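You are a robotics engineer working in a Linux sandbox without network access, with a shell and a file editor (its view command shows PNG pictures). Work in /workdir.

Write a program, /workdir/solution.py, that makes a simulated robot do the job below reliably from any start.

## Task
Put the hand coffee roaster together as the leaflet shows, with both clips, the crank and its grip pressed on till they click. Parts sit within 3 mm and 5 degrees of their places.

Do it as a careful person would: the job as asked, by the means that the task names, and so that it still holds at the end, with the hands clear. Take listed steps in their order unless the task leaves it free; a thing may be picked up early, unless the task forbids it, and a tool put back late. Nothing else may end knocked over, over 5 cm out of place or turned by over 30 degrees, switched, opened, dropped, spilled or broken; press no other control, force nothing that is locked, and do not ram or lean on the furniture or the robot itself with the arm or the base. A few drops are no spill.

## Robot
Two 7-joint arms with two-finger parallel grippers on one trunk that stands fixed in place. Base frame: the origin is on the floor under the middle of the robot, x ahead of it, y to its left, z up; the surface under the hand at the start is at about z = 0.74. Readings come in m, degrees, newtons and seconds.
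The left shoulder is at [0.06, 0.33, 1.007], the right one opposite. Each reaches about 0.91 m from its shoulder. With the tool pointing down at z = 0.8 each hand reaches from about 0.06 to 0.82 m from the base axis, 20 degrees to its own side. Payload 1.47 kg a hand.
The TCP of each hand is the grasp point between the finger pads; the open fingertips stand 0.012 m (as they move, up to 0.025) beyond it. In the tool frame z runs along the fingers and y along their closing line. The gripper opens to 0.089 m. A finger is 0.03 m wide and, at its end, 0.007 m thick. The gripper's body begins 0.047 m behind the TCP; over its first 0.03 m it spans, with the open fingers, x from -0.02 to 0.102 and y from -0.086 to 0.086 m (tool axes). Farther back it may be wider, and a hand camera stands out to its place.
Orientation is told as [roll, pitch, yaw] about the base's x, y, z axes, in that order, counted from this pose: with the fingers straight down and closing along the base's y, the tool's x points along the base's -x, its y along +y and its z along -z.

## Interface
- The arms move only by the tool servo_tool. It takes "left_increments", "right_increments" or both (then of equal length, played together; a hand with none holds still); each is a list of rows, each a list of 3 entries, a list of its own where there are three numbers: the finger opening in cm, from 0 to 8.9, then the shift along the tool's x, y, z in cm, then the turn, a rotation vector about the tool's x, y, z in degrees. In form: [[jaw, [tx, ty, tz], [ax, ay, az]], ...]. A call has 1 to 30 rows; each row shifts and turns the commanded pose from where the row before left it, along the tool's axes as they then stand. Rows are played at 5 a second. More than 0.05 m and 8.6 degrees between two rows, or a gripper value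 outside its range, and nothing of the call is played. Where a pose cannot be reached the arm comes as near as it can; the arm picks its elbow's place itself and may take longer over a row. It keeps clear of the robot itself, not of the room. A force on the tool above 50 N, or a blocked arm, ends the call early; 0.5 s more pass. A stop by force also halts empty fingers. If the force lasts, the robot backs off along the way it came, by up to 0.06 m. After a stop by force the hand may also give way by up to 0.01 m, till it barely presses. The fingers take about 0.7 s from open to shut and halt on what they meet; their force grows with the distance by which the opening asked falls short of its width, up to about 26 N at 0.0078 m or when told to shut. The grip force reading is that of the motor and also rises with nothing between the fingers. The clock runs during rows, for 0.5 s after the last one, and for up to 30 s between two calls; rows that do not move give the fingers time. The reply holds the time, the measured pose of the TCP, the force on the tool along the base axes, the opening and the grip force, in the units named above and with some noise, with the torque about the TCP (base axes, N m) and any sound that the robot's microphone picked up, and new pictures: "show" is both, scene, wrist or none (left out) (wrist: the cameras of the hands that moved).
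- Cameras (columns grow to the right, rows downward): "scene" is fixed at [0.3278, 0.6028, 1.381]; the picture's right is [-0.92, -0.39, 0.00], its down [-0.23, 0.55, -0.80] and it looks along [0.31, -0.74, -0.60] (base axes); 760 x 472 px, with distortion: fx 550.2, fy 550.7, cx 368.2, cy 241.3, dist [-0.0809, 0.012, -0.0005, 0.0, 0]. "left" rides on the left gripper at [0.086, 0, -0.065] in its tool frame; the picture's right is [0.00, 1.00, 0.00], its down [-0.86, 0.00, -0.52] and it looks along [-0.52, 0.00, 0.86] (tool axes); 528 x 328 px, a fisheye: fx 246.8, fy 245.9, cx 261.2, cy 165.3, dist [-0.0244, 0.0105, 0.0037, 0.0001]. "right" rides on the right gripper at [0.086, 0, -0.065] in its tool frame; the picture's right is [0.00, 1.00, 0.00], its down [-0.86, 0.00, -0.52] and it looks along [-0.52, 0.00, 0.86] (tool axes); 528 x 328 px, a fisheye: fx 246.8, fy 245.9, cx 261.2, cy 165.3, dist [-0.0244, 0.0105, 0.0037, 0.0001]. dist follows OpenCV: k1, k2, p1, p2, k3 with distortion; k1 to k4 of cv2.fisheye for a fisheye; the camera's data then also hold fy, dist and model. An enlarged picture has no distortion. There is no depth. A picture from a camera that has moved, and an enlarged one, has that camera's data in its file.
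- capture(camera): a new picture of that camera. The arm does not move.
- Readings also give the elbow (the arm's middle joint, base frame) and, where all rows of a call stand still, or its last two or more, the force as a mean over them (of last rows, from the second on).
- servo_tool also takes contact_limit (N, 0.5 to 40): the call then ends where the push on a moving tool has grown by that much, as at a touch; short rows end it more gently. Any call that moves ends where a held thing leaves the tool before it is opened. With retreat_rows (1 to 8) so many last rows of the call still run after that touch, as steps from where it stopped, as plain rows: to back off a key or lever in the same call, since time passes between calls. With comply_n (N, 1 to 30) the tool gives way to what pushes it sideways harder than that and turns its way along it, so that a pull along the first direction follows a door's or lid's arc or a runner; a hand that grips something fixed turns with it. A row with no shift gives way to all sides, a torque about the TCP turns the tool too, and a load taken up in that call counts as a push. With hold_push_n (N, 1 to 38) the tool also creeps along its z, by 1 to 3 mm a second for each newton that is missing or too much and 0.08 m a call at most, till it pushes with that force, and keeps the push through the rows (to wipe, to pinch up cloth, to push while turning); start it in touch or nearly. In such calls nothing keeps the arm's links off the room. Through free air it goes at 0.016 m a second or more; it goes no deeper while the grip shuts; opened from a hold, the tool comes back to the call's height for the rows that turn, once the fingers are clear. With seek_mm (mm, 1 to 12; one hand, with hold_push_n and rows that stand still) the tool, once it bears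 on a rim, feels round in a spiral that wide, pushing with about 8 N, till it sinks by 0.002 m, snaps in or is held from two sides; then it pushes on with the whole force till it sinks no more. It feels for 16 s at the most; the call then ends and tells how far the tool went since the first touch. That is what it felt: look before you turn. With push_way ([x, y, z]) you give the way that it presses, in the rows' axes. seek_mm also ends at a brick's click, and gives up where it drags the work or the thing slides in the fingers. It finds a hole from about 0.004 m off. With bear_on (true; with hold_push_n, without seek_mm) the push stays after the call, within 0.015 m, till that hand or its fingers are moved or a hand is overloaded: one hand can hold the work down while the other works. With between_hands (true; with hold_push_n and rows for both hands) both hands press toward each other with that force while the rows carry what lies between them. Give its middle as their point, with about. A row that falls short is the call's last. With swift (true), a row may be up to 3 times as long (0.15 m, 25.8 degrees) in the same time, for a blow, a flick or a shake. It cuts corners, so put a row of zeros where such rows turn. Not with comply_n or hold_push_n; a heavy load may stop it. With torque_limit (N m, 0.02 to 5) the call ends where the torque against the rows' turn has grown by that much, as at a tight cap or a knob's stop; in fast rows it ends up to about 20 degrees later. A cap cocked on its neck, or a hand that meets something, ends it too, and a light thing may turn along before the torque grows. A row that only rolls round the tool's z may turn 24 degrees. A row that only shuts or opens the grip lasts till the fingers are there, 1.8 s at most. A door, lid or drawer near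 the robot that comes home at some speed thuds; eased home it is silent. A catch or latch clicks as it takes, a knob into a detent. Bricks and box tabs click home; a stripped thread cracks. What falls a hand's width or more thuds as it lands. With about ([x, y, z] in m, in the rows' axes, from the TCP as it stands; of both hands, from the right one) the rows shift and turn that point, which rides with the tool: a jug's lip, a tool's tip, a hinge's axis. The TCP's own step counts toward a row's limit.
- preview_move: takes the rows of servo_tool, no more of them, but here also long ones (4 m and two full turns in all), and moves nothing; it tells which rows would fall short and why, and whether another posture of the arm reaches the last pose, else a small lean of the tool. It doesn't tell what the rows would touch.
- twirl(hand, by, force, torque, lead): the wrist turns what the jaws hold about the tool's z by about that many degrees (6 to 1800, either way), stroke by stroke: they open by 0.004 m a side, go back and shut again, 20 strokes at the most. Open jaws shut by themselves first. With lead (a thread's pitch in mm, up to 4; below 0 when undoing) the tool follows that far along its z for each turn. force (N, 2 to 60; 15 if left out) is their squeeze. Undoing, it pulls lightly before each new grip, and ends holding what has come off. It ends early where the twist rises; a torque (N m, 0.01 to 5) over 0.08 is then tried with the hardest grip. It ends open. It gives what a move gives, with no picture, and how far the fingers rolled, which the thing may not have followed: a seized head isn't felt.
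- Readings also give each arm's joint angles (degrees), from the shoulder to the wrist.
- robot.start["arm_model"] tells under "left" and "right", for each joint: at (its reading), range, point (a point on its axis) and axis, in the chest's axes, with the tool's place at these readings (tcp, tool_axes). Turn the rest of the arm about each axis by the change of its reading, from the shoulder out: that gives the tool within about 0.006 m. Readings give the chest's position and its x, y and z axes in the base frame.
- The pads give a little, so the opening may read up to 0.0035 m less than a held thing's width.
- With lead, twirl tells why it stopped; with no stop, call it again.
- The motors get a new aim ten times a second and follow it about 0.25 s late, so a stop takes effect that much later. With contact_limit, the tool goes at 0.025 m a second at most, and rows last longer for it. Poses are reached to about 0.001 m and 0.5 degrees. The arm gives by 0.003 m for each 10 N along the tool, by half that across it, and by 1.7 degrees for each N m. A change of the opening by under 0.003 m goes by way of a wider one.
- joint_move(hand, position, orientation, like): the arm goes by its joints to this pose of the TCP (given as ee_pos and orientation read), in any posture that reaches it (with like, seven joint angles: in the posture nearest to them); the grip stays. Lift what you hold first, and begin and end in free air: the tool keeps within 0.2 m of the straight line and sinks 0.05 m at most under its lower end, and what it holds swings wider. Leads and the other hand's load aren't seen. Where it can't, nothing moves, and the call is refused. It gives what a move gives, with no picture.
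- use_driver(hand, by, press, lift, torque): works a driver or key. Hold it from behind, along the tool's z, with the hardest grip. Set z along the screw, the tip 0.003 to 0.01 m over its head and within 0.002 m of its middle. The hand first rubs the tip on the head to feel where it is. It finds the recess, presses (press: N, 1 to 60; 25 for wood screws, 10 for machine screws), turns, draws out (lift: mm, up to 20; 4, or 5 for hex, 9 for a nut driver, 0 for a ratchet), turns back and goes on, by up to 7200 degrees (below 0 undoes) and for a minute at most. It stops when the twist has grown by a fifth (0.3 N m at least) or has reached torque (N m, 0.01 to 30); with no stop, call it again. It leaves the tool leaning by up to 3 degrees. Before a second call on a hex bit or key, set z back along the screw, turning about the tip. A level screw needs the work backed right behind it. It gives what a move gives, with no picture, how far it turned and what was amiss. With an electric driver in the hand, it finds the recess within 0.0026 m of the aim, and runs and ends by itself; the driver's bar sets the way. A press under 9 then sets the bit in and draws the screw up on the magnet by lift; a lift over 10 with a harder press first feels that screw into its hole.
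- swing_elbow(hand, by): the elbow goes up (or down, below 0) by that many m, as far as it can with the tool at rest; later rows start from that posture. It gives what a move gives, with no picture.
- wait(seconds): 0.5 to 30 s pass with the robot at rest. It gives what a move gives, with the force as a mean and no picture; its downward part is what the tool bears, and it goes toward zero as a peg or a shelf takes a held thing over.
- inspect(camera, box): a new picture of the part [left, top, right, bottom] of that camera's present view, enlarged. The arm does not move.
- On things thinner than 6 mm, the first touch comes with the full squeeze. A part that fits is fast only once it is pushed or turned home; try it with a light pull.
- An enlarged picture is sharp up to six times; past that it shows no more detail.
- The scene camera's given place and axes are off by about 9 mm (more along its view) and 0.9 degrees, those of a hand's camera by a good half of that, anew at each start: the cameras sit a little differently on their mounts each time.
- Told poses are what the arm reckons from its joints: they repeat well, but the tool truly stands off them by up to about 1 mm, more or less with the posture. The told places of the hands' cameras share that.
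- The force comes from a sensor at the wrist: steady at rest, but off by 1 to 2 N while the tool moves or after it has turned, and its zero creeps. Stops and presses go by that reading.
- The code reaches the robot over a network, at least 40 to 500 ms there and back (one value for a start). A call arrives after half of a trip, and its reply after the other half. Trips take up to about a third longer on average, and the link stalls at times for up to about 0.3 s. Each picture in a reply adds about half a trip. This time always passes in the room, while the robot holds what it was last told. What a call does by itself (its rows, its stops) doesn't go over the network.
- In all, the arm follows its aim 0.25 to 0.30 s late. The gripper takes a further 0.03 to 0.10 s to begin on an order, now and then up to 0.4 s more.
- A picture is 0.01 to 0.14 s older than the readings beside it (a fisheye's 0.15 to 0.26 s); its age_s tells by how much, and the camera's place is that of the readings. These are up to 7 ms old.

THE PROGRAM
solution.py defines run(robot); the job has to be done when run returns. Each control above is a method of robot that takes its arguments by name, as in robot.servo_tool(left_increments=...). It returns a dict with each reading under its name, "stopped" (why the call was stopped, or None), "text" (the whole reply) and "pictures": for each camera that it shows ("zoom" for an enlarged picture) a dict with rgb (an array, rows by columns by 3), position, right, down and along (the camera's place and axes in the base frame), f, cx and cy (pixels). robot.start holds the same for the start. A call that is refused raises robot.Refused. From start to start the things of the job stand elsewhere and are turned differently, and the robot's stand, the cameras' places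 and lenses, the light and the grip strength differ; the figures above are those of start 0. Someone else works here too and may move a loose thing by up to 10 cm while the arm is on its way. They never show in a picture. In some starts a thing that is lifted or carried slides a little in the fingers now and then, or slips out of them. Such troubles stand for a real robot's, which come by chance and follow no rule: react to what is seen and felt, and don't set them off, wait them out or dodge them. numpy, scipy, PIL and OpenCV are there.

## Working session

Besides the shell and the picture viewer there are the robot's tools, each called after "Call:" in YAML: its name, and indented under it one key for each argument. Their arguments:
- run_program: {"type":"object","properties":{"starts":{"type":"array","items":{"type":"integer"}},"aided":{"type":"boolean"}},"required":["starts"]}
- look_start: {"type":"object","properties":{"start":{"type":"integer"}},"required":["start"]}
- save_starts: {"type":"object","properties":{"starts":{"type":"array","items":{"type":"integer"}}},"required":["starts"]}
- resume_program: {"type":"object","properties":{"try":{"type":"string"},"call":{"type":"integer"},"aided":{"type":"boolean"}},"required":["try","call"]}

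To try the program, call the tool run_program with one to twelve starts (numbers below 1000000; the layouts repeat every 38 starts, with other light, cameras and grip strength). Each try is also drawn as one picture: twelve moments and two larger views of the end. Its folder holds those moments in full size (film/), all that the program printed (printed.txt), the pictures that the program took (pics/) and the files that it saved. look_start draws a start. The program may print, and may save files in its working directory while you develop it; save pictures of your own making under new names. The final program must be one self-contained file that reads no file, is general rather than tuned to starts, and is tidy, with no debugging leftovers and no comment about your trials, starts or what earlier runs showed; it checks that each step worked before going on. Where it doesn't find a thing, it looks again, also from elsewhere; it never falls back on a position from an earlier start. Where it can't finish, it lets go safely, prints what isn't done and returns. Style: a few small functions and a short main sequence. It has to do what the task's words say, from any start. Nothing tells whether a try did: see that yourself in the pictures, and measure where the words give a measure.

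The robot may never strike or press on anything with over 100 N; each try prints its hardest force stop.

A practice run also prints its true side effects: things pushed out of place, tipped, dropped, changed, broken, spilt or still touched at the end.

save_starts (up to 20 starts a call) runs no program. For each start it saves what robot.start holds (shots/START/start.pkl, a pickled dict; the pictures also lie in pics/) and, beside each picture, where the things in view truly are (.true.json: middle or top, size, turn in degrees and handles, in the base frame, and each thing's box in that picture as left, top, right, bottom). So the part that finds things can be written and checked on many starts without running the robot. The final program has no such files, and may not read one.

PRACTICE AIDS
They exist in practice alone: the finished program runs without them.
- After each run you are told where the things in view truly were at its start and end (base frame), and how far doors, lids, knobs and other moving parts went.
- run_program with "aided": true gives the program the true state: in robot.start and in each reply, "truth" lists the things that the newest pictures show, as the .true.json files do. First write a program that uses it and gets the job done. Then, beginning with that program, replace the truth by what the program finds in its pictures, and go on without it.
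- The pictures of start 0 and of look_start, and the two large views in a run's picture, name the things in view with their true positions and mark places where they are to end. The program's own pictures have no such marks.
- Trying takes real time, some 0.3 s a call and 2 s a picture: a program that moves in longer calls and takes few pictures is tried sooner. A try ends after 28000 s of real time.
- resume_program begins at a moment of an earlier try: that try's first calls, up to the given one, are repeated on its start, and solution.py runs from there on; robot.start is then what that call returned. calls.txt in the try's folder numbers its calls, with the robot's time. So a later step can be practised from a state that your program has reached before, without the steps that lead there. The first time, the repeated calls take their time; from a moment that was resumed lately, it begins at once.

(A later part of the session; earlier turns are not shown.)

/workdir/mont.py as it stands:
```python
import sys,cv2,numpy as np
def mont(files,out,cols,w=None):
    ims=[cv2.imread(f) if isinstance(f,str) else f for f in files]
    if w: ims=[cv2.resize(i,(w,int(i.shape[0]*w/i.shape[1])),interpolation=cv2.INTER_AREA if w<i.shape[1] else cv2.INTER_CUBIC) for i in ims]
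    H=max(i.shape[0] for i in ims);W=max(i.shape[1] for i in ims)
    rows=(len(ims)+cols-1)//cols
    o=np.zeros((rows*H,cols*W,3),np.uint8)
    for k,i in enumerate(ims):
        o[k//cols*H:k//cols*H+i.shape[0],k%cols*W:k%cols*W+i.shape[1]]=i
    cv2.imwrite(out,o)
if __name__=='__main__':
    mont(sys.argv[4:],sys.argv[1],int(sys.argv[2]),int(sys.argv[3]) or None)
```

```bash
cd /workdir && cat src/g_*.py src/h_*.py
```

```text
# ---------------------------------------------------------------- getting to know the table

def calibrate_on_fingers(hand):
    """Finds how the camera sits on its mount from the look of the fingers; gives what was matched."""
    views = []
    for opening, radius in ((40, 30), (WIDE, 56)):
        hand.set_opening(opening)
        views.append(hand.look(apply(hand.pose, (0, 0, fingertip(opening) - 14)), radius))
    camera, shots = views[0].camera, [(view, *view.edges(view.fingers)) for view in views]
    rough = best_trial(shots, camera, (12, 12, 9, 0, 0, 0), (1.2, 1.2, 3))
    x, _ = fit_edges(shots, lambda x, _: rough @ camera @ nudge(x) @ inv(camera), (3, 3, 3, 0.4, 0.4, 0.4),
                     (8, 6, 4, 3, 2, 1.5, 1.5))
    motion = rough @ camera @ nudge(x) @ inv(camera)
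    hand.correction = inv(camera) @ inv(motion) @ camera @ hand.correction
    hand.matches = [(view, points[::4], view.pixels(apply(motion, points[::4]))) for view, points, _ in shots]


def calibrate_on_base(bench, hand):
    """Refines the camera's mount, and the base's pose, from views of the base's four sides."""
    base, matches = bench.base, []
    eyes = apply(base.pose, [(0, -135, 225), (110, 0, 225), (0, 135, 225), (-110, 0, 225)])
    for view in (views := tour(bench, hand, eyes, base.middle, 105)):
        motion, support = register([view], [base], bench.things, (7, 7, 0, 0, 0, 2), (3, 3, 3, 0.5, 0.5, 1))
        points = view.edges([base], bench.things)[0][::8]
        if support > 0.35:
            matches.append((view, points, view.pixels(apply(motion, points))))
    if len(matches) < 3:
        raise Trouble('the base is not where it was')

    def misses(x):
        errors = [x / (5, 5, 5, 0.6, 0.6, 0.6, 5, 5, 0.5, 3)]
        for seen, pose in ((hand.matches, np.eye(4)), (matches, base.pose @ shift(*x[6:9]) @ turn(z=x[9]) @ inv(base.pose))):
            for view, points, pixels in seen:
                view.correct(hand.correction @ nudge(x[:6]))
                errors.append((view.pixels(apply(pose, points)) - pixels).ravel() * 2 / np.sqrt(len(points)))
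        return np.concatenate(errors)

    x = least_squares(misses, np.zeros(10), loss='soft_l1', f_scale=0.3).x
    hand.correction, base.pose = hand.correction @ nudge(x[:6]), level(base.pose @ shift(*x[6:9]) @ turn(z=x[9]))
    return views


def overlook(bench, hand, x, y, spin):
    """A wide view of the table about this point."""
    pose = hand.spun(shift(x, y, 1050) @ DOWN, spin)
    for _ in range(2):
        pose = hand.spun(shift(*(x, y) + 70 * pose[:2, 0], 1050) @ DOWN, spin)
    while np.isinf(hand.strain(pose)):
        pose = hand.spun(shift(*pose[:2, 3] + 20 * unit((400, 200 * hand.sign) - pose[:2, 3]), 1050) @ DOWN, spin)
    travel(bench, hand, pose)
    return hand.look(apply(pose, (-70, 0, 310)), 185)


def survey(bench, spin=160):
    views = []
    for hand in bench.hands:
        park(bench, bench.other(hand))
        views += [overlook(bench, hand, x, y * hand.sign, -spin * hand.sign)
                  for x, y in ((430, 280), (660, 280), (660, 80), (430, 80))]
    return views


def take_stock(bench):
    """Finds all parts of the kit, looking again from other sides while one is missing."""
    views, missing = [], list(KIT)
    for spin in (160, 90, -90):
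        views += survey(bench, spin)
        for part in list(missing):
            holder = Thing(part, np.eye(4))
            things = [holder, *[Thing(held, pose, holder) for held, pose in part.load]]
            motion = find(views, things, bench.things)
            if motion is not None:
                bench.things += things
                bench.carry(holder, motion)
                missing.remove(part)
        if not missing:
            bench.base, bench.ground = bench.things[0], surroundings(views, bench.things)
            return
    raise Trouble('not found: ' + ', '.join(part.name for part in missing))


def confirm(bench, view, thing):
    """Corrects the pose of a thing on the table from a close view."""
    twist = 0 if thing.shape.round else 170 / thing.shape.radius
    motion, support = register([view], [thing], bench.things, (8, 8, 0, 0, 0, twist), (2, 2, 0.3, 0, 0, twist / 2))
    if support < 0.24:
        raise Trouble(f'the {thing.shape.name} is not where it was')
    bench.carry(thing, motion)


# ---------------------------------------------------------------- handling

def close_on(hand, pose, width):
    """Comes down to the pose and shuts the fingers on what is this wide."""
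    hand.move(shift(z=22) @ pose, pace=25, rests=0)
    if not hand.move(pose, pace=5, contact_limit=5):
        raise Trouble('the fingers met something on the way down')
    hand.move(pose)
    hand.set_opening(0)
    if not width - 4 < hand.gap < width + 2.5 or hand.gap < 1:
        raise Trouble(f'the fingers hold {hand.gap:.0f} mm instead of {width:.0f} mm')


def let_go(hand, width, back):
    hand.held = None
    hand.set_opening(width + EASE)
    hand.move(back @ hand.pose, pace=20, rests=2)


def pick_up(bench, thing, chosen):
    hand, grasp = chosen.hand, inv(chosen.pick) @ thing.pose
    park(bench, bench.other(hand))
    hand.opening = min(chosen.width + SLACK, WIDE)
    travel(bench, hand, shift(z=HOVER) @ chosen.pick)
    confirm(bench, hand.look(thing.middle, thing.shape.radius + 15), thing)
    close_on(hand, thing.pose @ inv(grasp), chosen.width)
    hand.origin, thing.was = hand.pose, thing.pose
    missed = offset(inv(hand.pose) @ thing.pose @ inv(grasp))
    hand.held, hand.grasp, thing.holder = thing, shift(missed[0], 0, missed[2]) @ grasp, None
    hand.move(shift(z=HOVER) @ hand.pose, pace=14, rests=0)
    check_hold(hand)


def put_down(bench, thing, spot):
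    """Moves the thing to this pose on the table; tells whether there was a way to."""
    chosen = plan(bench, bench.hands, thing, spot)
    if chosen is None:
        return False
    hand = chosen.hand
    pick_up(bench, thing, chosen)
    travel(bench, hand, shift(z=HOVER) @ chosen.place)
    hand.move(shift(z=10) @ chosen.place, pace=15, rests=0)
    hand.move(shift(z=-2) @ chosen.place, pace=2, contact_limit=4)
    thing.pose = level(hand.pose @ hand.grasp)
    let_go(hand, chosen.width, shift(z=HOVER))
    return True


def set_up_base(bench):
    """Calibrates both cameras, and sets the base down with its crank end towards the right hand."""
    base = bench.base
    near, far = sorted(bench.hands, key=lambda hand: -hand.sign * base.middle[1])
    park(bench, far)
    views = calibrate_on_base(bench, near)
    base.pose = max((base.pose, base.pose @ turn(z=180)), key=lambda pose: has_label(views, pose))
    spots = np.array([base.pose, *[shift(x, y, TABLE) @ turn(z=yaw) for x, y, yaw in
                                   product(range(420, 561, 10), range(-100, 101, 10), (-90, -100, -110))]])
    astray = norm((spots[:, :2, 3] - (470, 0)) / 90, axis=1) + angle(spots[:, :3, 0], np.array([-0.17, -0.98, 0])) / 25
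    costs = astray ** 2 + 100 / (open_spots(bench, base, spots) + 1)
    if costs[0] > costs.min() + 3 and not put_down(bench, base, spots[costs.argmin()]):
        raise Trouble('no way to turn the base')
    park(bench, near)
    calibrate_on_base(bench, far)


# ---------------------------------------------------------------- the leaflet's steps

@dataclass
class Step:
    """A part, its seat on the base, the kind of part that takes it, and how deep it goes in along its own z.

    A part with a drop is let go that far above its seat; one with a press is pushed home with that force.
    """
    part: Part
    seat: np.ndarray
    taker: Part
    entry: float
    drop: float = 0.0
    press: float = 0.0


LEAFLET = [Step(PAN, shift(z=10), BASE, 18),
           Step(CUP, shift(z=14), PAN, 6),
           Step(WICK, shift(z=17), CUP, 8, drop=17),
           Step(RING, shift(z=36), CUP, 6),
           Step(LID, shift(z=44), RING, 6),
           *[Step(STAND, shift(x, 0, 10) @ ACROSS, BASE, 18) for x in (-62, 62)],
           *[Step(SHIELD, shift(0, y, 10), BASE, 18) for y in (35.4, -35.4)],
           *[Step(BEARING, shift(x, 0, 98) @ ACROSS, STAND, 24) for x in (-62, 62)],
           Step(DRUM, shift(z=106.6), BEARING, 19),
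           *[Step(CLIP, shift(x, 0, 113.1) @ ACROSS, STAND, 8.5, press=30) for x in (-62, 62)],
           Step(CRANK, shift(78.7, 0, 106.6) @ OUTWARD, DRUM, 13.3, press=30),
           Step(GRIP, shift(85, 0, 68.6) @ OUTWARD, CRANK, 20, press=30)]


def takers(bench, step):
    """The parts of the roaster that take this step's part."""
    seat = (bench.base.pose @ step.seat)[None, :3, 3]
    return [t for t in bench.family(bench.base)
            if t.shape is step.taker and t.shape.distance(apply(inv(t.pose), seat)) < 60]


def seat_of(bench, step):
    """The seat's pose, given where the parts that take this one have come to stand."""
    return shift(*np.mean([bench.base.pose[:3, :3] @ thing.astray for thing in takers(bench, step)], axis=0)) @ bench.base.pose @ step.seat


def looseness(things, point, eyes, others):
    """How loosely views from these eyes would fix where this point of the things is."""
    rows = []
    for eye in eyes:
        points, tangents = outlines(things, eye, others)
        normals = unit(np.cross(tangents, points - eye))
        rows += list(np.c_[normals, np.cross(points - point, normals) / 60])
    rows = np.reshape(rows, (-1, 6))
    return np.sqrt(np.trace(inv(rows.T @ rows * things[0].shape.spacing + np.eye(6))[:3, :3]))


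def watch(bench, hand, step):
    """Sends the idle hand to where its camera adds most to that of the busy one."""
    idle, point, own = bench.other(hand), hand.held.middle, (hand.pose @ MOUNT)[:3, 3]
    others = [*bench.things, *limbs(hand.pose, hand.gap)]
    ends = ([hand.held], hand.held.pose[:3, 3]), (takers(bench, step), seat_of(bench, step)[:3, 3])

    def cost(post):
        eye = (post[0] @ MOUNT)[:3, 3]
        doubt = sum(looseness(things, tip, (own, eye), others) for things, tip in ends)
        return doubt + 0.2 / norm(np.cross(unit(eye - point), unit(own - point))) + post[1] / 100 + norm(eye - point) / 1500

    eyes = [point + apply(turn(z=yaw * idle.sign) @ turn(y=-pitch), (distance, 0, 0))
            for yaw, pitch, distance in product(range(30, 151, 15), (24, 38, 55), (330, 420))]
    posts = vantages(bench, idle, eyes, point)
    if not posts:
        raise Trouble('the other hand finds no place to watch from')
    idle.opening = WIDE
    travel(bench, idle, min(posts, key=cost)[0])


def look_at_roaster(bench, hand, step, point):
    """Views of the point by both hands, tied to the parts that take this step's part; corrects the roaster's pose."""
    views = [hand.look(point, 85), bench.other(hand).look(point, 105)]
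    roaster, others = bench.family(bench.base), [*bench.things, *views[0].limbs]
    motion, support = register(views, roaster, others, (4, 4, 0, 0, 0, 1.5), (1, 1, 0, 0, 0, 0.3))
    if support < 0.3:
        raise Trouble('the roaster is not where it was')
    bench.carry(bench.base, motion)
    for view, things in product(views, (roaster, takers(bench, step))):
        view.anchor(register([view], things, others, (1.5, 1.5, 0, 0, 0, 0), (0.7, 0.7, 0.3, 0, 0, 0))[0])
    return views, others


def align(bench, hand, step, taken):
    """The pose of the hand at which the held part would be in its seat, as both cameras see the two."""
    hand.grasp, thing = taken, hand.held
    check_hold(hand)
    views, others = look_at_roaster(bench, hand, step, (thing.middle + (bench.base.pose @ step.seat)[:3, 3]) / 2)
    motion, support = register(views, [thing.moved(views[0].drift)], others, (7, 0, 7, 0, 10, 0),
                               (1, 1, 1, 0.4, 1, 0.4), pivot=hand.pose @ shift(z=fingertip(hand.gap) - 6))
    if support < 0.3:
        raise Trouble(f'the {step.part.name} is not in the fingers as it was')
    hand.grasp = inv(views[0].drift @ hand.pose) @ motion @ views[0].drift @ thing.pose
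    goals = inv(views[0].drift) @ seat_of(bench, step) @ shift(z=step.drop) @ step.part.symmetries @ inv(hand.grasp)
    return max(goals, key=lambda goal: np.trace(goal[:3, :3].T @ hand.pose[:3, :3]))


def insert(bench, hand, step, way):
    """Brings the held part into its seat, backing out and looking again where it catches."""
    taken = hand.grasp
    goal = align(bench, hand, step, taken)
    for attempt in range(5):
        mouth = shift(*-way * (step.entry + 4))
        hand.move(mouth @ goal, pace=5, rests=2, contact_limit=6)
        goal = align(bench, hand, step, taken)
        goal = goal @ shift(*np.random.normal(0, 0.15 * attempt, 3))
        hand.move(mouth @ goal, rests=1)
        hand.move(mouth @ goal, shift(*way * (0 if step.drop else 2.5)) @ goal, pace=2.5, contact_limit=3.5)
        check_hold(hand)
        short = (goal - hand.pose)[:3, 3] @ way
        if short < (step.entry - 3 if step.press else 2):
            return goal
    raise Trouble(f'the {step.part.name} stops {short:.0f} mm short of its seat')


def press_home(bench, hand, step, goal, way):
    """Pushes the part on till it clicks; the other hand holds the drum against a push from the side."""
    sideways = abs(way[2]) < 0.5
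    for force in (6, step.press):
        if not hand.clicked:
            if sideways and force > 6:
                park(bench, bench.other(hand))
                steady_drum(bench, bench.other(hand))
            hand.move(shift(*way * ((goal - hand.pose)[:3, 3] @ way + force / 2)) @ hand.pose, pace=1.5, contact_limit=force)


def steady_drum(bench, hand):
    """Takes hold of the drum from above, with the camera away from the crank."""
    drum = next(thing for thing in bench.things if thing.shape is DRUM)
    pose = drum.pose @ shift(-20, 0, fingertip(56) - 12) @ DOWN
    hand.opening = 56 + SLACK
    travel(bench, hand, shift(z=HOVER) @ pose)
    close_on(hand, pose, 56)


def look_around(bench, point, radius, hands):
    """Views of the point from three sides, by the nearer hand."""
    middle = np.array([min(point[0], 680), point[1], point[2]])
    return tour(bench, hands[0], [middle + apply(turn(z=yaw), (110, 0, 260)) for yaw in (60, 180, 300)], point, radius)


def search(bench, thing):
    """Finds a thing again that is not where it was thought to be."""
    root = thing.holder if thing.holder not in (None, bench.base) else thing
    family, near = bench.family(root), np.r_[root.middle[:2], TABLE]
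    views = look_around(bench, near, 140, sorted(bench.hands, key=lambda hand: -hand.sign * near[1]))
    local = [t.moved(inv(root.pose)) for t in family]
    pose = find(views, local, bench.rest(family), near) if root.shape not in (STAND, SHIELD, DRUM) else None
    if pose is None:
        raise Trouble(f'the {thing.shape.name} is lost')
    bench.carry(root, pose @ inv(root.pose))


def free_hands(bench):
    for hand in sorted(bench.hands, key=lambda hand: hand.held is not None):
        if hand.held and hand.gap > 1:
            park(bench, bench.other(hand))
            hand.move(shift(z=HOVER) @ hand.pose, pace=10)
            check_hold(hand)
            travel(bench, hand, shift(z=HOVER) @ hand.origin)
            hand.move(shift(z=8) @ hand.origin, pace=15, rests=2)
            hand.move(shift(z=-2) @ hand.origin, pace=2, contact_limit=4)
            hand.held.pose = hand.pose @ hand.grasp
        if hand.opening == 0:
            let_go(hand, hand.gap + 4, shift(z=HOVER))


def do_step(bench, step):
    thing = min((t for t in bench.things if t.shape is step.part and t.holder is not bench.base), key=lambda t: t.middle[0])
    for attempt in range(3):
        try:
            return fit_part(bench, step, thing, attempt)
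        except Trouble as trouble:
            print(trouble)
            free_hands(bench)
            search(bench, thing)
    raise Trouble(f'the {step.part.name} is not in its place')


def fit_part(bench, step, thing, attempt):
    lift = shift(z=step.drop)
    target = bench.base.pose @ step.seat @ lift
    way = -target[:3, 2]
    sideways, back = abs(way[2]) < 0.5, shift(*-way * (step.entry + 25))
    hands = bench.hands[1:] if sideways else bench.hands
    chosen = plan(bench, hands, thing, target, attempt, hover=back)
    if chosen is None:
        for yaw in range(0, 360, 45):
            spots = np.array([shift(x, y, TABLE) @ turn(z=yaw) for x in range(340, 621, 20) for y in range(-260, 1, 20)])
            spot = spots[open_spots(bench, thing, spots).argmax()]
            was, thing.pose = thing.pose, spot
            onward, thing.pose = plan(bench, hands, thing, target, hover=back), was
            if onward and put_down(bench, thing, spot):
                break
        chosen = plan(bench, hands, thing, target, hover=back)
    if chosen is None:
        raise Trouble(f'no way to take the {step.part.name} to its seat')
    hand, idle = chosen.hand, bench.other(chosen.hand)
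    pick_up(bench, thing, chosen)
    if sideways:
        travel(bench, hand, shift(*-way * 30) @ back @ chosen.place)
        hand.move(back @ chosen.place, rests=2)
    else:
        travel(bench, hand, back @ chosen.place)
    check_hold(hand)
    watch(bench, hand, step)
    hand.clicked = False
    goal = insert(bench, hand, step, way)
    if step.press:
        press_home(bench, hand, step, goal, way)
    thing.pose = seat_of(bench, step)
    let_go(hand, chosen.width, shift(*-way * HOVER))
    if idle.opening == 0:
        let_go(idle, 56, shift(z=HOVER))
    if step.part is CLIP and not hand.clicked:
        tap(bench, hand, thing, step)
    check_seated(bench, hand, step, thing)


def tap(bench, hand, thing, step):
    """Presses on the part's top with the shut fingers."""
    top = apply(thing.pose, (0, 0, thing.shape.high[2] + fingertip(0)))
    poses = [shift(*top) @ turn(z=heading(thing.pose) + yaw) @ DOWN for yaw in (0, 180)]
    pose = min(poses, key=hand.strain)
    hand.opening = 0
    travel(bench, hand, shift(z=30) @ pose)
    hand.move(shift(z=12) @ pose, rests=1)
    for force in (15, 25, 38):
        if not hand.clicked:
            hand.move(shift(z=-15) @ pose, pace=1.5, contact_limit=force)
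    hand.move(shift(z=HOVER) @ pose, pace=20, rests=2)
    hand.set_opening(40)


def check_seated(bench, hand, step, thing):
    views, others = look_at_roaster(bench, hand, step, thing.middle)
    thing.pose = seat_of(bench, step)
    motion, support = register(views, [thing], others, (2, 2, 3, 0, 0, 0), (1, 1, 1, 0.5, 0.5, 0.5))
    thing.pose = shift(*(apply(motion, thing.middle) - thing.middle) * (1, 1, 0)) @ thing.pose
    thing.holder, thing.astray = bench.base, (inv(bench.base.pose) @ thing.pose - step.seat)[:3, 3]


def run(robot):
    bench = Bench(robot)
    try:
        for hand in bench.hands:
            hand.unfold(hand.spun(shift(310, 420 * hand.sign, 1000) @ DOWN, -120 * hand.sign))
            calibrate_on_fingers(hand)
        take_stock(bench)
        set_up_base(bench)
        for step in LEAFLET:
            do_step(bench, step)
    except Trouble as trouble:
        print('Not done:', trouble)
```

```bash
cd /workdir && cat src/z_*.py build.sh lg.sh mk.py dev2.py
```

```text
# ================================================================ DEV ONLY
import pickle, time, sys, os, traceback, io
np.set_printoptions(precision=1, suppress=True, linewidth=200)
_CHEAT = True
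_LOG = open('log.txt', 'w')
_S = {'n': 0, 'v': 0, 't': 0.0, 'truth': {}, 'bench': None}


def _log(*a):
    print(f"[{_S['n']} t={_S['t']:.0f} cpu={time.process_time():.0f}]", *a, file=_LOG, flush=True)


class _Proxy:
    def __init__(self, robot):
        self._r, self.start, self.Refused = robot, robot.start, robot.Refused
        self._truth(robot.start)

    def _truth(self, reply):
        _S['now'] = reply.get('truth') or _S.get('now')
        for t in reply.get('truth') or []:
            _S['truth'].setdefault(t['name'], []).append((_S['n'], t['centre'], t.get('yaw'), t.get('tilt')))

    def __getattr__(self, name):
        def call(**kw):
            try:
                reply = getattr(self._r, name)(**kw)
            except Exception as e:
                _S['n'] += 1
                _log(name, 'EXC', repr(e))
                raise
            _S['n'] += 1
            _S['t'] = reply.get('time_s', _S['t'])
            self._truth(reply)
            side = 'left' if 'left_increments' in kw or kw.get('hand') == 'left' or kw.get('camera') == 'left' else 'right'
            opts = {k: v for k, v in kw.items() if 'increments' not in k and k not in ('like', 'position', 'orientation')}
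            if name != 'inspect':
                rows = kw.get(f'{side}_increments') or []
                g = lambda k: np.array(reply.get(f'{side}_{k}'))
                extra = [l for l in reply['text'].split('\n') if l and not l.startswith(('left_', 'right_', 'time_s', 'chest', 'truth'))]
                extra = [l.replace('the commanded pose', '#').split('#')[0] for l in extra if 'joints allow' not in l]
                _S.setdefault('calls', []).append((_S['n'], name, side, rows, opts, reply['stopped'], g('ee_pos'), g('orientation')))
                _log(name[:5], side[0], len(rows), opts or '', 'p', 1000 * g('ee_pos'), g('orientation'), 'F', g('ft_force'),
                     'gap %.1f' % (1000 * g('finger_gap')), g('finger_force'), 'q', g('joint angles').round(), 'STOP' if reply['stopped'] else '', ' | '.join(extra)[:400])
            return reply
        return call


def _overlay(view, things, others, motion):
    im = (255 * (view.picture['rgb'][..., ::-1] / 255.) ** 0.7).astype(np.uint8).copy()
    for ts, colour in ((things, (255, 120, 0)), ([t.moved(motion) for t in things], (0, 0, 255))):
        p, _ = view.edges(ts, [o for o in others if o not in things])
        for u in view.pixels(p)[::2]:
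            cv2.circle(im, tuple(int(round(a * 16)) for a in u), 9, colour, -1, cv2.LINE_AA, 4)
    return im


_register = register


def register(views, things, others, spread, freedom, pivot=None):
    motion, support = _register(views, things, others, spread, freedom, pivot)
    who = sys._getframe(1).f_code.co_name
    if who not in ('find', '<genexpr>', '<listcomp>'):
        _S['v'] += 1
        piv = shift(*things[0].middle)
        if who != 'look_at_roaster' or len(views) > 1:
            _log('  REG', _S['v'], who, things[0].shape.name, len(things), 'moved', offset(inv(piv) @ motion @ piv), 'at', apply(motion, things[0].middle), 'sup %.2f' % support)
            cv2.imwrite(f"reg{_S['v']:03d}.jpg", np.hstack([cv2.resize(_overlay(v, things, others, motion), (528, 528)) for v in views[:2]]))
    return motion, support


_look = Hand.look
_VIEWS = open('views.pkl', 'wb')


def _look2(self, point, radius):
    view = _look(self, point, radius)
    pic = dict(view.picture)
    pic['rgb'] = cv2.imencode('.png', pic['rgb'])[1]
    b = _S['bench']
    pickle.dump(dict(n=_S['n'], who=sys._getframe(1).f_code.co_name, side=self.side, pic=pic, gap=self.gap, correction=self.correction, grasp=self.grasp,
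                     held=b.things.index(self.held) if self.held in b.things else None,
                     things=[(t.shape.name, t.pose.copy(), b.things.index(t.holder) if t.holder else None) for t in b.things]), _VIEWS)
    _VIEWS.flush()
    return view


Hand.look = _look2
_bench_init = Bench.__init__


def _bench_init2(self, robot):
    _bench_init(self, robot)
    _S['bench'] = self


Bench.__init__ = _bench_init2
_PARTS = {p.name: p for p in (*KIT, STAND, SHIELD, DRUM)}


def _snapshot(tag):
    b = _S['bench']
    state = dict(things=[(t.shape.name, t.pose, b.things.index(t.holder) if t.holder else None) for t in b.things], astray=[t.astray for t in b.things], ground=b.ground.astype(np.float16),
                 corr=[h.correction for h in b.hands], opening=[h.opening for h in b.hands], n=_S['n'], tag=tag)
    pickle.dump(state, open(f"state{_S['n']:04d}.pkl", 'wb'))
    _log('=====', tag)


def _restore(robot, path):
    state, b = pickle.load(open(path, 'rb')), Bench(robot)
    b.things = [Thing(_PARTS[n], p) for n, p, _ in state['things']]
    for t, (_, _, h) in zip(b.things, state['things']):
        t.holder = None if h is None else b.things[h]
    for t, a in zip(b.things, state['astray']):
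        t.astray = a
    b.base, b.ground = b.things[0], state['ground'].astype(np.float32)
    for h, c, o in zip(b.hands, state['corr'], state['opening']):
        h.correction, h.opening = c, o
    _S['n'] = state['n']
    return b, state['tag']


def _traced(f, before=None, after=None):
    def g(*a, **k):
        if before:
            before(*a, **k)
        try:
            out = f(*a, **k)
        except Trouble as e:
            _log('  TROUBLE in', f.__name__, e)
            raise
        if after:
            after(out, *a, **k)
        return out
    return g


_NAMES = {'base': BASE, 'pan': PAN, 'cup': CUP, 'wick': WICK, 'flame': RING, 'lid': LID, 'stand': STAND, 'shield': SHIELD, 'bearing': BEARING,
          'steel drum': DRUM, 'crank grip': GRIP, 'keeper clip': CLIP, 'roaster crank': CRANK}


def _true(part):
    out = []
    for t in _S['now'] or []:
        if 'mill' not in t['name'] and any(k in t['name'] and p is part for k, p in _NAMES.items()):
            c = 1000 * np.array(t['centre'])
            thing = Thing(part, shift(*c) @ turn(z=t['yaw'] + 90 * (part is DRUM)) @ shift(*-part.middle))
            thing.tilt = abs(t['tilt'] - 90 * (part is DRUM))
            out.append(thing)
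    return out


def _tell_truth(bench, thing):
    c = _true(thing.shape)
    if c:
        t = min(c, key=lambda t: norm(t.middle - thing.middle))
        _log('  TRUE', thing.shape.name, 'minus believed', t.middle - thing.middle, 'tilt', t.tilt, 'yaw', round(heading(t.pose)), round(heading(thing.pose)))


if _CHEAT:
    def take_stock(bench):
        views = survey(bench, 160)
        for part in KIT[:3] + KIT[3:8] + (CRANK, BEARING, CLIP, GRIP):
            if _true(part):
                for t in _true(part):
                    t.pose[2, 3] = TABLE
                    bench.things.append(t)
                continue
            holder = Thing(part, np.eye(4))
            things = [holder, *[Thing(held, pose, holder) for held, pose in part.load]]
            motion = find(views, things, bench.things + [Thing(Shape(box(900, (385, 600), 50)), shift(600, 0, TABLE))] * (part is GRIP))
            if motion is not None:
                bench.things += things
                bench.carry(holder, motion)
        bench.base, bench.ground = bench.things[0], surroundings(views, bench.things)

    def search(bench, thing):
        root = thing.holder if thing.holder not in (None, bench.base) else thing
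        cands = _true(thing.shape)
        for mate in [t for t in bench.things if t.shape is thing.shape and t is not thing]:
            cands = sorted(cands, key=lambda c: norm(c.middle - mate.middle))[1:]
        near = np.r_[(cands[0] if cands else thing).middle[:2], TABLE]
        _log('  SEARCH', thing.shape.name, 'believed', thing.middle, 'true', [(c.middle, c.tilt) for c in cands])
        views = look_around(bench, near, 140, sorted(bench.hands, key=lambda hand: -hand.sign * near[1]))
        if thing.shape is GRIP and not cands:
            pose = find(views, [Thing(GRIP, np.eye(4))], bench.rest([thing]), near)
            if pose is None:
                raise Trouble('grip lost')
            thing.pose = pose
            return
        if not cands or cands[0].tilt > 4 or cands[0].pose[2, 3] > TABLE + (35 if thing.shape is DRUM else 8):
            raise Trouble('lies askew')
        if root is not thing:
            bench.carry(root, cands[0].pose @ inv(thing.pose) if norm(cands[0].middle - thing.middle) > 10 and angle(cands[0].pose[:3, 0], thing.pose[:3, 0]) < 90 else np.eye(4))
        else:
            thing.pose = cands[0].pose

    _set_up = set_up_base

    def set_up_base(bench):
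        try:
            _set_up(bench)
        except Trouble as t:
            _log('  TROUBLE base', t)
            free_hands(bench)
            search(bench, bench.base)
            _set_up(bench)

fit_part = _traced(fit_part, None, lambda o, b, s, t, a: _tell_truth(b, t))
check_seated = _traced(check_seated, None, lambda o, b, h, s, t: _log('  astray', t.astray))
insert = _traced(insert, None, lambda o, b, h, s, w: _log('  inserted; hand minus goal', offset(inv(o) @ h.pose), 'clicked', h.clicked))
align = _traced(align, None, lambda o, b, h, s, w: _log('  GOAL', o[:3, 3], offset(o @ DOWN)[3:]))
_do_step = _traced(do_step, lambda b, s, *a: _snapshot(([i for i, x in enumerate(LEAFLET) if x is s][0], s.part.name)))


def do_step(bench, step):
    if not any(t.shape is step.part for t in bench.things):
        return
    try:
        _do_step(bench, step)
    except Trouble as t:
        print('SKIP', step.part.name, t)
        if step.part in (STAND, BEARING, DRUM, CRANK):
            raise
        free_hands(bench)
        thing = min((t for t in bench.things if t.shape is step.part and t.holder is not bench.base), key=lambda t: t.middle[0])
        thing.holder, thing.pose = bench.base, bench.base.pose @ step.seat


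take_stock = _traced(take_stock, None, lambda o, b: [_log('  stock', t.shape.name, t.middle, round(heading(t.pose))) for t in b.things])
set_up_base = _traced(set_up_base, None, lambda o, b: _log('  corr', [offset(h.correction).round(2).tolist() for h in b.hands], 'base', b.base.pose[:3, 3], heading(b.base.pose)))
pick_up = _traced(pick_up, lambda b, t, c, *a: _log('  plan', t.shape.name, c.hand.side, 'w', c.width, 'grasp', offset(inv(t.pose) @ c.pick @ DOWN), 'posture', np.array(c.hand.posture(c.pick)), np.array(c.hand.posture(c.place))))
_run = run


def run(robot):
    robot = _Proxy(robot)
    try:
        if _RESUME:
            bench, (k, _) = _restore(robot, _RESUME)
            for step in LEAFLET[k:_UNTIL]:
                do_step(bench, step)
        else:
            _run(robot)
    except Exception:
        print(traceback.format_exc()[-900:])
    finally:
        pickle.dump(_S['truth'], open('truth.pkl', 'wb'))
        pickle.dump(_S.get('calls'), open('calls.pkl', 'wb'))
        _log('END')
#!/bin/bash
# build.sh [final | state.pkl [until]]
cd /workdir
if [ "$1" = final ]; then cat src/[a-h]_*.py > solution.py; else
cat src/[a-h]_*.py src/z_dev.py > solution.py
echo "_RESUME, _UNTIL = '$1', ${2:-None}" >> solution.py; fi
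python3 -m py_compile solution.py && python3 -m pyflakes solution.py 2>/dev/null | head
#!/bin/bash
# lg.sh run from to : compact log
awk -v a=$2 -v b=$3 '{n=substr($1,2)+0} n>=a && n<=b' /workdir/runs/$1/log.txt | sed -e 's/ cpu=[0-9]*//' -e "s/'push_way.*]}/}/" -e 's/the force on the tool changed by as much as was asked/touch/' -e 's/  */ /g' -e 's/\[ /[/g' -e "s/'contact_limit'/cl/" | (if [ -z "$Q" ]; then sed "s@ q \[[^]]*\]@@"; else cat; fi) | cut -c1-${W:-190}
import sys,cv2,numpy as np
# mk.py n run:k run:k ... -> v/a.png of reg overlays
n=int(sys.argv[1]);ims=[]
for a in sys.argv[2:]:
    r,ks=a.split(':')
    for k in ks.split(','):
        im=cv2.imread(f'/workdir/runs/{r}/reg{int(k):03d}.jpg');cv2.putText(im,f'{r[-2:]}:{k}',(5,20),0,.6,(0,255,255),2);ims.append(im)
ims+=[np.zeros_like(ims[0])]*(-len(ims)%n)
cv2.imwrite('/workdir/v/a.png',np.vstack([np.hstack(ims[k:k+n]) for k in range(0,len(ims),n)]))
import pickle,glob,time,json,os
for f in sorted(glob.glob('/workdir/src/[a-h]_*.py')): exec(compile(open(f).read(),f,'exec'))
from mont import mont
np.set_printoptions(precision=2,suppress=True,linewidth=170)
def draw(view,things,others=(),s=1,gamma=.7,color=(0,0,255),im=None):
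    if im is None: im=cv2.resize((255*(view.picture['rgb'][...,::-1]/255.)**gamma).astype(np.uint8),None,fx=s,fy=s,interpolation=cv2.INTER_CUBIC)
    if things:
        p,t=view.edges(things,others)
        for u in (view.pixels(p)+.5)*s-.5: cv2.circle(im,tuple(int(round(a*16)) for a in u),10,color,-1,cv2.LINE_AA,4)
    return im
NAMES={'base':BASE,'pan':PAN,'cup':CUP,'wick':WICK,'flame':RING,'lid':LID,'stand':STAND,'shield':SHIELD,'bearing':BEARING,'steel drum':DRUM,'keeper clip':CLIP,'roaster crank':CRANK}
def as_thing(t):
    k=[k for k in NAMES if k in t['name']]
    if not k or 'mill' in t['name']: return None
    p=NAMES[k[0]];c=1000*np.array(t['centre']);return Thing(p,shift(c[0],c[1],740+{STAND:6,SHIELD:6,DRUM:33}.get(p,0))@turn(z=t['yaw']+90*(p is DRUM))@shift(-p.middle[0]))
def truth(s):
    out={}
    for f in glob.glob(f'/workdir/shots/{s}/pics/*.true.json'):
        for t in json.load(open(f))['things']:
            if as_thing(t): out[(t['name'],tuple(t['centre']))]=as_thing(t)
    return list(out.values())
def tiles(j,s):
    g,C=pickle.load(open('/workdir/fing2.pkl','rb'));L=pickle.load(open(f'/workdir/runs/007_start{s}/log.pkl','rb'))
    return [View(l['pic'],1000*l['gap'],nudge(C[2*j+(l['side']=='right')])) for l in L if l['name']=='tile']
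PARTS={p.name:p for p in (*KIT,STAND,SHIELD,DRUM)}
def load_views(run):
    out=[];f=open(f'/workdir/runs/{run}/views.pkl','rb')
    while True:
        try: d=pickle.load(f)
        except EOFError: return out
        pic=dict(d['pic']);pic['rgb']=cv2.imdecode(pic['rgb'],1)
        v=View(pic,d['gap'],d['correction']);v.run=run;v.n,v.who,v.side,v.gap,v.grasp=d['n'],d['who'],d['side'],d['gap'],d['grasp']
        v.things=[Thing(PARTS[n],p) for n,p,_ in d['things']]
        for t,(_,_,h) in zip(v.things,d['things']): t.holder=None if h is None else v.things[h]
        v.held=None if d['held'] is None else v.things[d['held']]
        out.append(v)
def load_state(run,k=0):
    return pickle.load(open(sorted(glob.glob(f'/workdir/runs/{run}/state*.pkl'))[k],'rb'))
def grid(ims,n=3,path='/workdir/v/a.png'):
    ims=list(ims);ims+=[np.zeros_like(ims[0])]*(-len(ims)%n)
    cv2.imwrite(path,np.vstack([np.hstack(ims[k:k+n]) for k in range(0,len(ims),n)]))
```

View /workdir/start0/pics/000_scene.png

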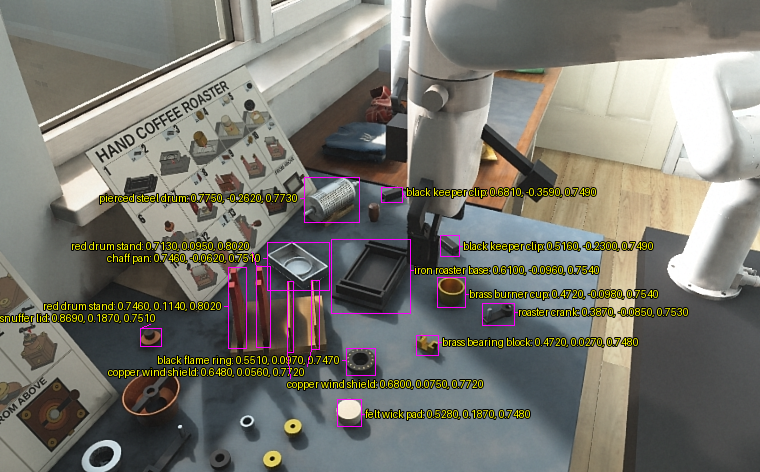

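```bash
cd /workdir && ls runs | tr '\n' ' '; for s in 4 7 8 14 15 18; do echo "### $s"; grep -n "=====\|TROUBLE\|TRUE\|inserted" runs/011_start$s/log.txt | sed -e 's/ cpu=[0-9]*//' | grep -A9 "shield'" | cut -c1-170 | head -24; done
```

```text
002_start1 003_start1 004_start1 005_start1 006_start1 007_start0 007_start1 007_start10 007_start3 008_start11 008_start3 008_start9 009_start0 009_start1 009_start11 009_start12 009_start13 009_start2 009_start5 009_start6 009_start8 009_start9 010_start10 010_start14 010_start15 010_start16 010_start17 010_start18 010_start19 010_start3 010_start4 010_start7 010_start8 010_start9 011_start14 011_start15 011_start16 011_start17 011_start18 011_start19 011_start3 011_start4 011_start5 011_start7 011_start8 011_start9 ### 4
278:[219 t=469] ===== (7, 'wind shield')
299:[236 t=509]   inserted; hand minus goal [-0.2 -0.8 -1.3 -0.2 -0.2 -0.2] clicked False
305:[240 t=513]   TRUE wind shield minus believed [-0.8  0.5  0.2] tilt 0 yaw -90 -90
306:[240 t=513] ===== (8, 'wind shield')
316:[248 t=533]   TROUBLE in pick_up the wind shield has slipped out of the fingers
317:[248 t=533]   TROUBLE in fit_part the wind shield has slipped out of the fingers
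369:[294 t=628]   TROUBLE in insert the wind shield stops 16 mm short of its seat
370:[294 t=628]   TROUBLE in fit_part the wind shield stops 16 mm short of its seat
426:[344 t=737]   TROUBLE in insert the wind shield stops 17 mm short of its seat
427:[344 t=737]   TROUBLE in fit_part the wind shield stops 17 mm short of its seat
439:[357 t=773]   TROUBLE in do_step the wind shield is not in its place
440:[357 t=773] ===== (9, 'bearing block')
461:[374 t=815]   inserted; hand minus goal [ 0.5 -0.3 -0.4  0.3 -0.1  0.2] clicked False
### 7
298:[236 t=426] ===== (7, 'wind shield')
319:[253 t=460]   inserted; hand minus goal [-0.8  0.4  2.5 -0.2  0.  -0. ] clicked False
325:[257 t=463]   TRUE wind shield minus believed [-1.1 -0.3  0.2] tilt 0 yaw -100 -100
326:[257 t=463] ===== (8, 'wind shield')
373:[296 t=539]   TROUBLE in insert the wind shield stops 18 mm short of its seat
374:[296 t=539]   TROUBLE in fit_part the wind shield stops 18 mm short of its seat
406:[326 t=606]   inserted; hand minus goal [-1.1 -0.5 -0.9 -0.1 -0.2 -0.2] clicked False
412:[330 t=609]   TRUE wind shield minus believed [-1.3 -0.7  0.2] tilt 0 yaw -100 -100
413:[330 t=609] ===== (9, 'bearing block')
435:[348 t=649]   inserted; hand minus goal [-0.1  0.6 -0.8  0.   0.1  0. ] clicked False
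441:[352 t=652]   TRUE bearing block minus believed [ 0.2 -0.7  0.5] tilt 0 yaw -10 -10
442:[352 t=652] ===== (10, 'bearing block')
463:[369 t=689]   inserted; hand minus goal [-0.3 -0.8 -1.4  0.1 -0.  -0.1] clicked False
### 8
278:[218 t=438] ===== (7, 'wind shield')
305:[240 t=480]   inserted; hand minus goal [ 0.3  0.3 -0.6 -0.3  0.2 -0.2] clicked False
311:[244 t=483]   TRUE wind shield minus believed [ 1.3 -0.5  0.2] tilt 0 yaw -100 -100
312:[244 t=483] ===== (8, 'wind shield')
358:[282 t=560]   TROUBLE in insert the wind shield stops 12 mm short of its seat
359:[282 t=560]   TROUBLE in fit_part the wind shield stops 12 mm short of its seat
415:[332 t=662]   TROUBLE in insert the wind shield stops 17 mm short of its seat
416:[332 t=662]   TROUBLE in fit_part the wind shield stops 17 mm short of its seat
447:[361 t=727]   inserted; hand minus goal [ 0.9 -0.4 -0.5 -0.1  0.2  0.1] clicked False
453:[365 t=730]   TRUE wind shield minus believed [0.2 0.9 0.2] tilt 0 yaw -100 -100
454:[365 t=730] ===== (9, 'bearing block')
476:[383 t=775]   inserted; hand minus goal [-0.4  0.5 -1.4  0.1 -0.1 -0.1] clicked False
482:[387 t=778]   TRUE bearing block minus believed [0.1 0.1 0.5] tilt 0 yaw -10 -10
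### 14
403:[328 t=551] ===== (7, 'wind shield')
448:[365 t=602]   TROUBLE in insert the wind shield stops 17 mm short of its seat
449:[365 t=602]   TROUBLE in fit_part the wind shield stops 17 mm short of its seat
487:[400 t=668]   inserted; hand minus goal [ 0.3 -0.1 -0.9  0.2  0.1  0.1] clicked False
493:[404 t=672]   TRUE wind shield minus believed [-0.8  0.2  0.2] tilt 0 yaw -95 -95
494:[404 t=672] ===== (8, 'wind shield')
528:[432 t=725]   inserted; hand minus goal [ 0.4  0.3 -0.7 -0.   0.1 -0.1] clicked False
534:[436 t=728]   TRUE wind shield minus believed [-1.  -1.2  0.2] tilt 0 yaw -95 -95
535:[436 t=728] ===== (9, 'bearing block')
580:[473 t=793]   TROUBLE in insert the bearing block stops 17 mm short of its seat
581:[473 t=793]   TROUBLE in fit_part the bearing block stops 17 mm short of its seat
636:[522 t=867]   TROUBLE in insert the bearing block stops 41 mm short of its seat
637:[522 t=867]   TROUBLE in fit_part the bearing block stops 41 mm short of its seat
692:[571 t=941]   TROUBLE in insert the bearing block stops 38 mm short of its seat
693:[571 t=941]   TROUBLE in fit_part the bearing block stops 38 mm short of its seat
### 15
262:[203 t=402] ===== (7, 'wind shield')
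283:[220 t=438]   inserted; hand minus goal [-0.2  0.  -0.8 -0.2 -0.1 -0. ] clicked False
289:[224 t=442]   TRUE wind shield minus believed [0.4 0.2 0.2] tilt 0 yaw -100 -100
290:[224 t=442] ===== (8, 'wind shield')
337:[263 t=524]   TROUBLE in insert the wind shield stops 4 mm short of its seat
338:[263 t=524]   TROUBLE in fit_part the wind shield stops 4 mm short of its seat
395:[314 t=634]   TROUBLE in insert the wind shield stops 13 mm short of its seat
396:[314 t=634]   TROUBLE in fit_part the wind shield stops 13 mm short of its seat
453:[365 t=741]   TROUBLE in insert the wind shield stops 20 mm short of its seat
454:[365 t=741]   TROUBLE in fit_part the wind shield stops 20 mm short of its seat
466:[378 t=773]   TROUBLE in do_step the wind shield is not in its place
467:[378 t=773] ===== (9, 'bearing block')
489:[396 t=816]   inserted; hand minus goal [ 0.5  0.1 -0.4 -0.1 -0.  -0.1] clicked False
### 18
250:[192 t=357] ===== (7, 'wind shield')
284:[220 t=413]   inserted; hand minus goal [-1.   0.5  0.2  0.2 -0.2  0.1] clicked False
290:[224 t=416]   TRUE wind shield minus believed [ 0.5 -0.5  0.2] tilt 0 yaw 92 -88
291:[224 t=416] ===== (8, 'wind shield')
337:[262 t=489]   TROUBLE in insert the wind shield stops 5 mm short of its seat
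338:[262 t=489]   TROUBLE in fit_part the wind shield stops 5 mm short of its seat
394:[312 t=588]   TROUBLE in insert the wind shield stops 4 mm short of its seat
395:[312 t=588]   TROUBLE in fit_part the wind shield stops 4 mm short of its seat
452:[363 t=690]   TROUBLE in insert the wind shield stops 3 mm short of its seat
453:[363 t=690]   TROUBLE in fit_part the wind shield stops 3 mm short of its seat
466:[377 t=726]   TROUBLE in do_step the wind shield is not in its place
467:[377 t=726] ===== (9, 'bearing block')
488:[394 t=763]   inserted; hand minus goal [ 0.6  0.7 -0.4  0.   0.2  0.1] clicked False
```

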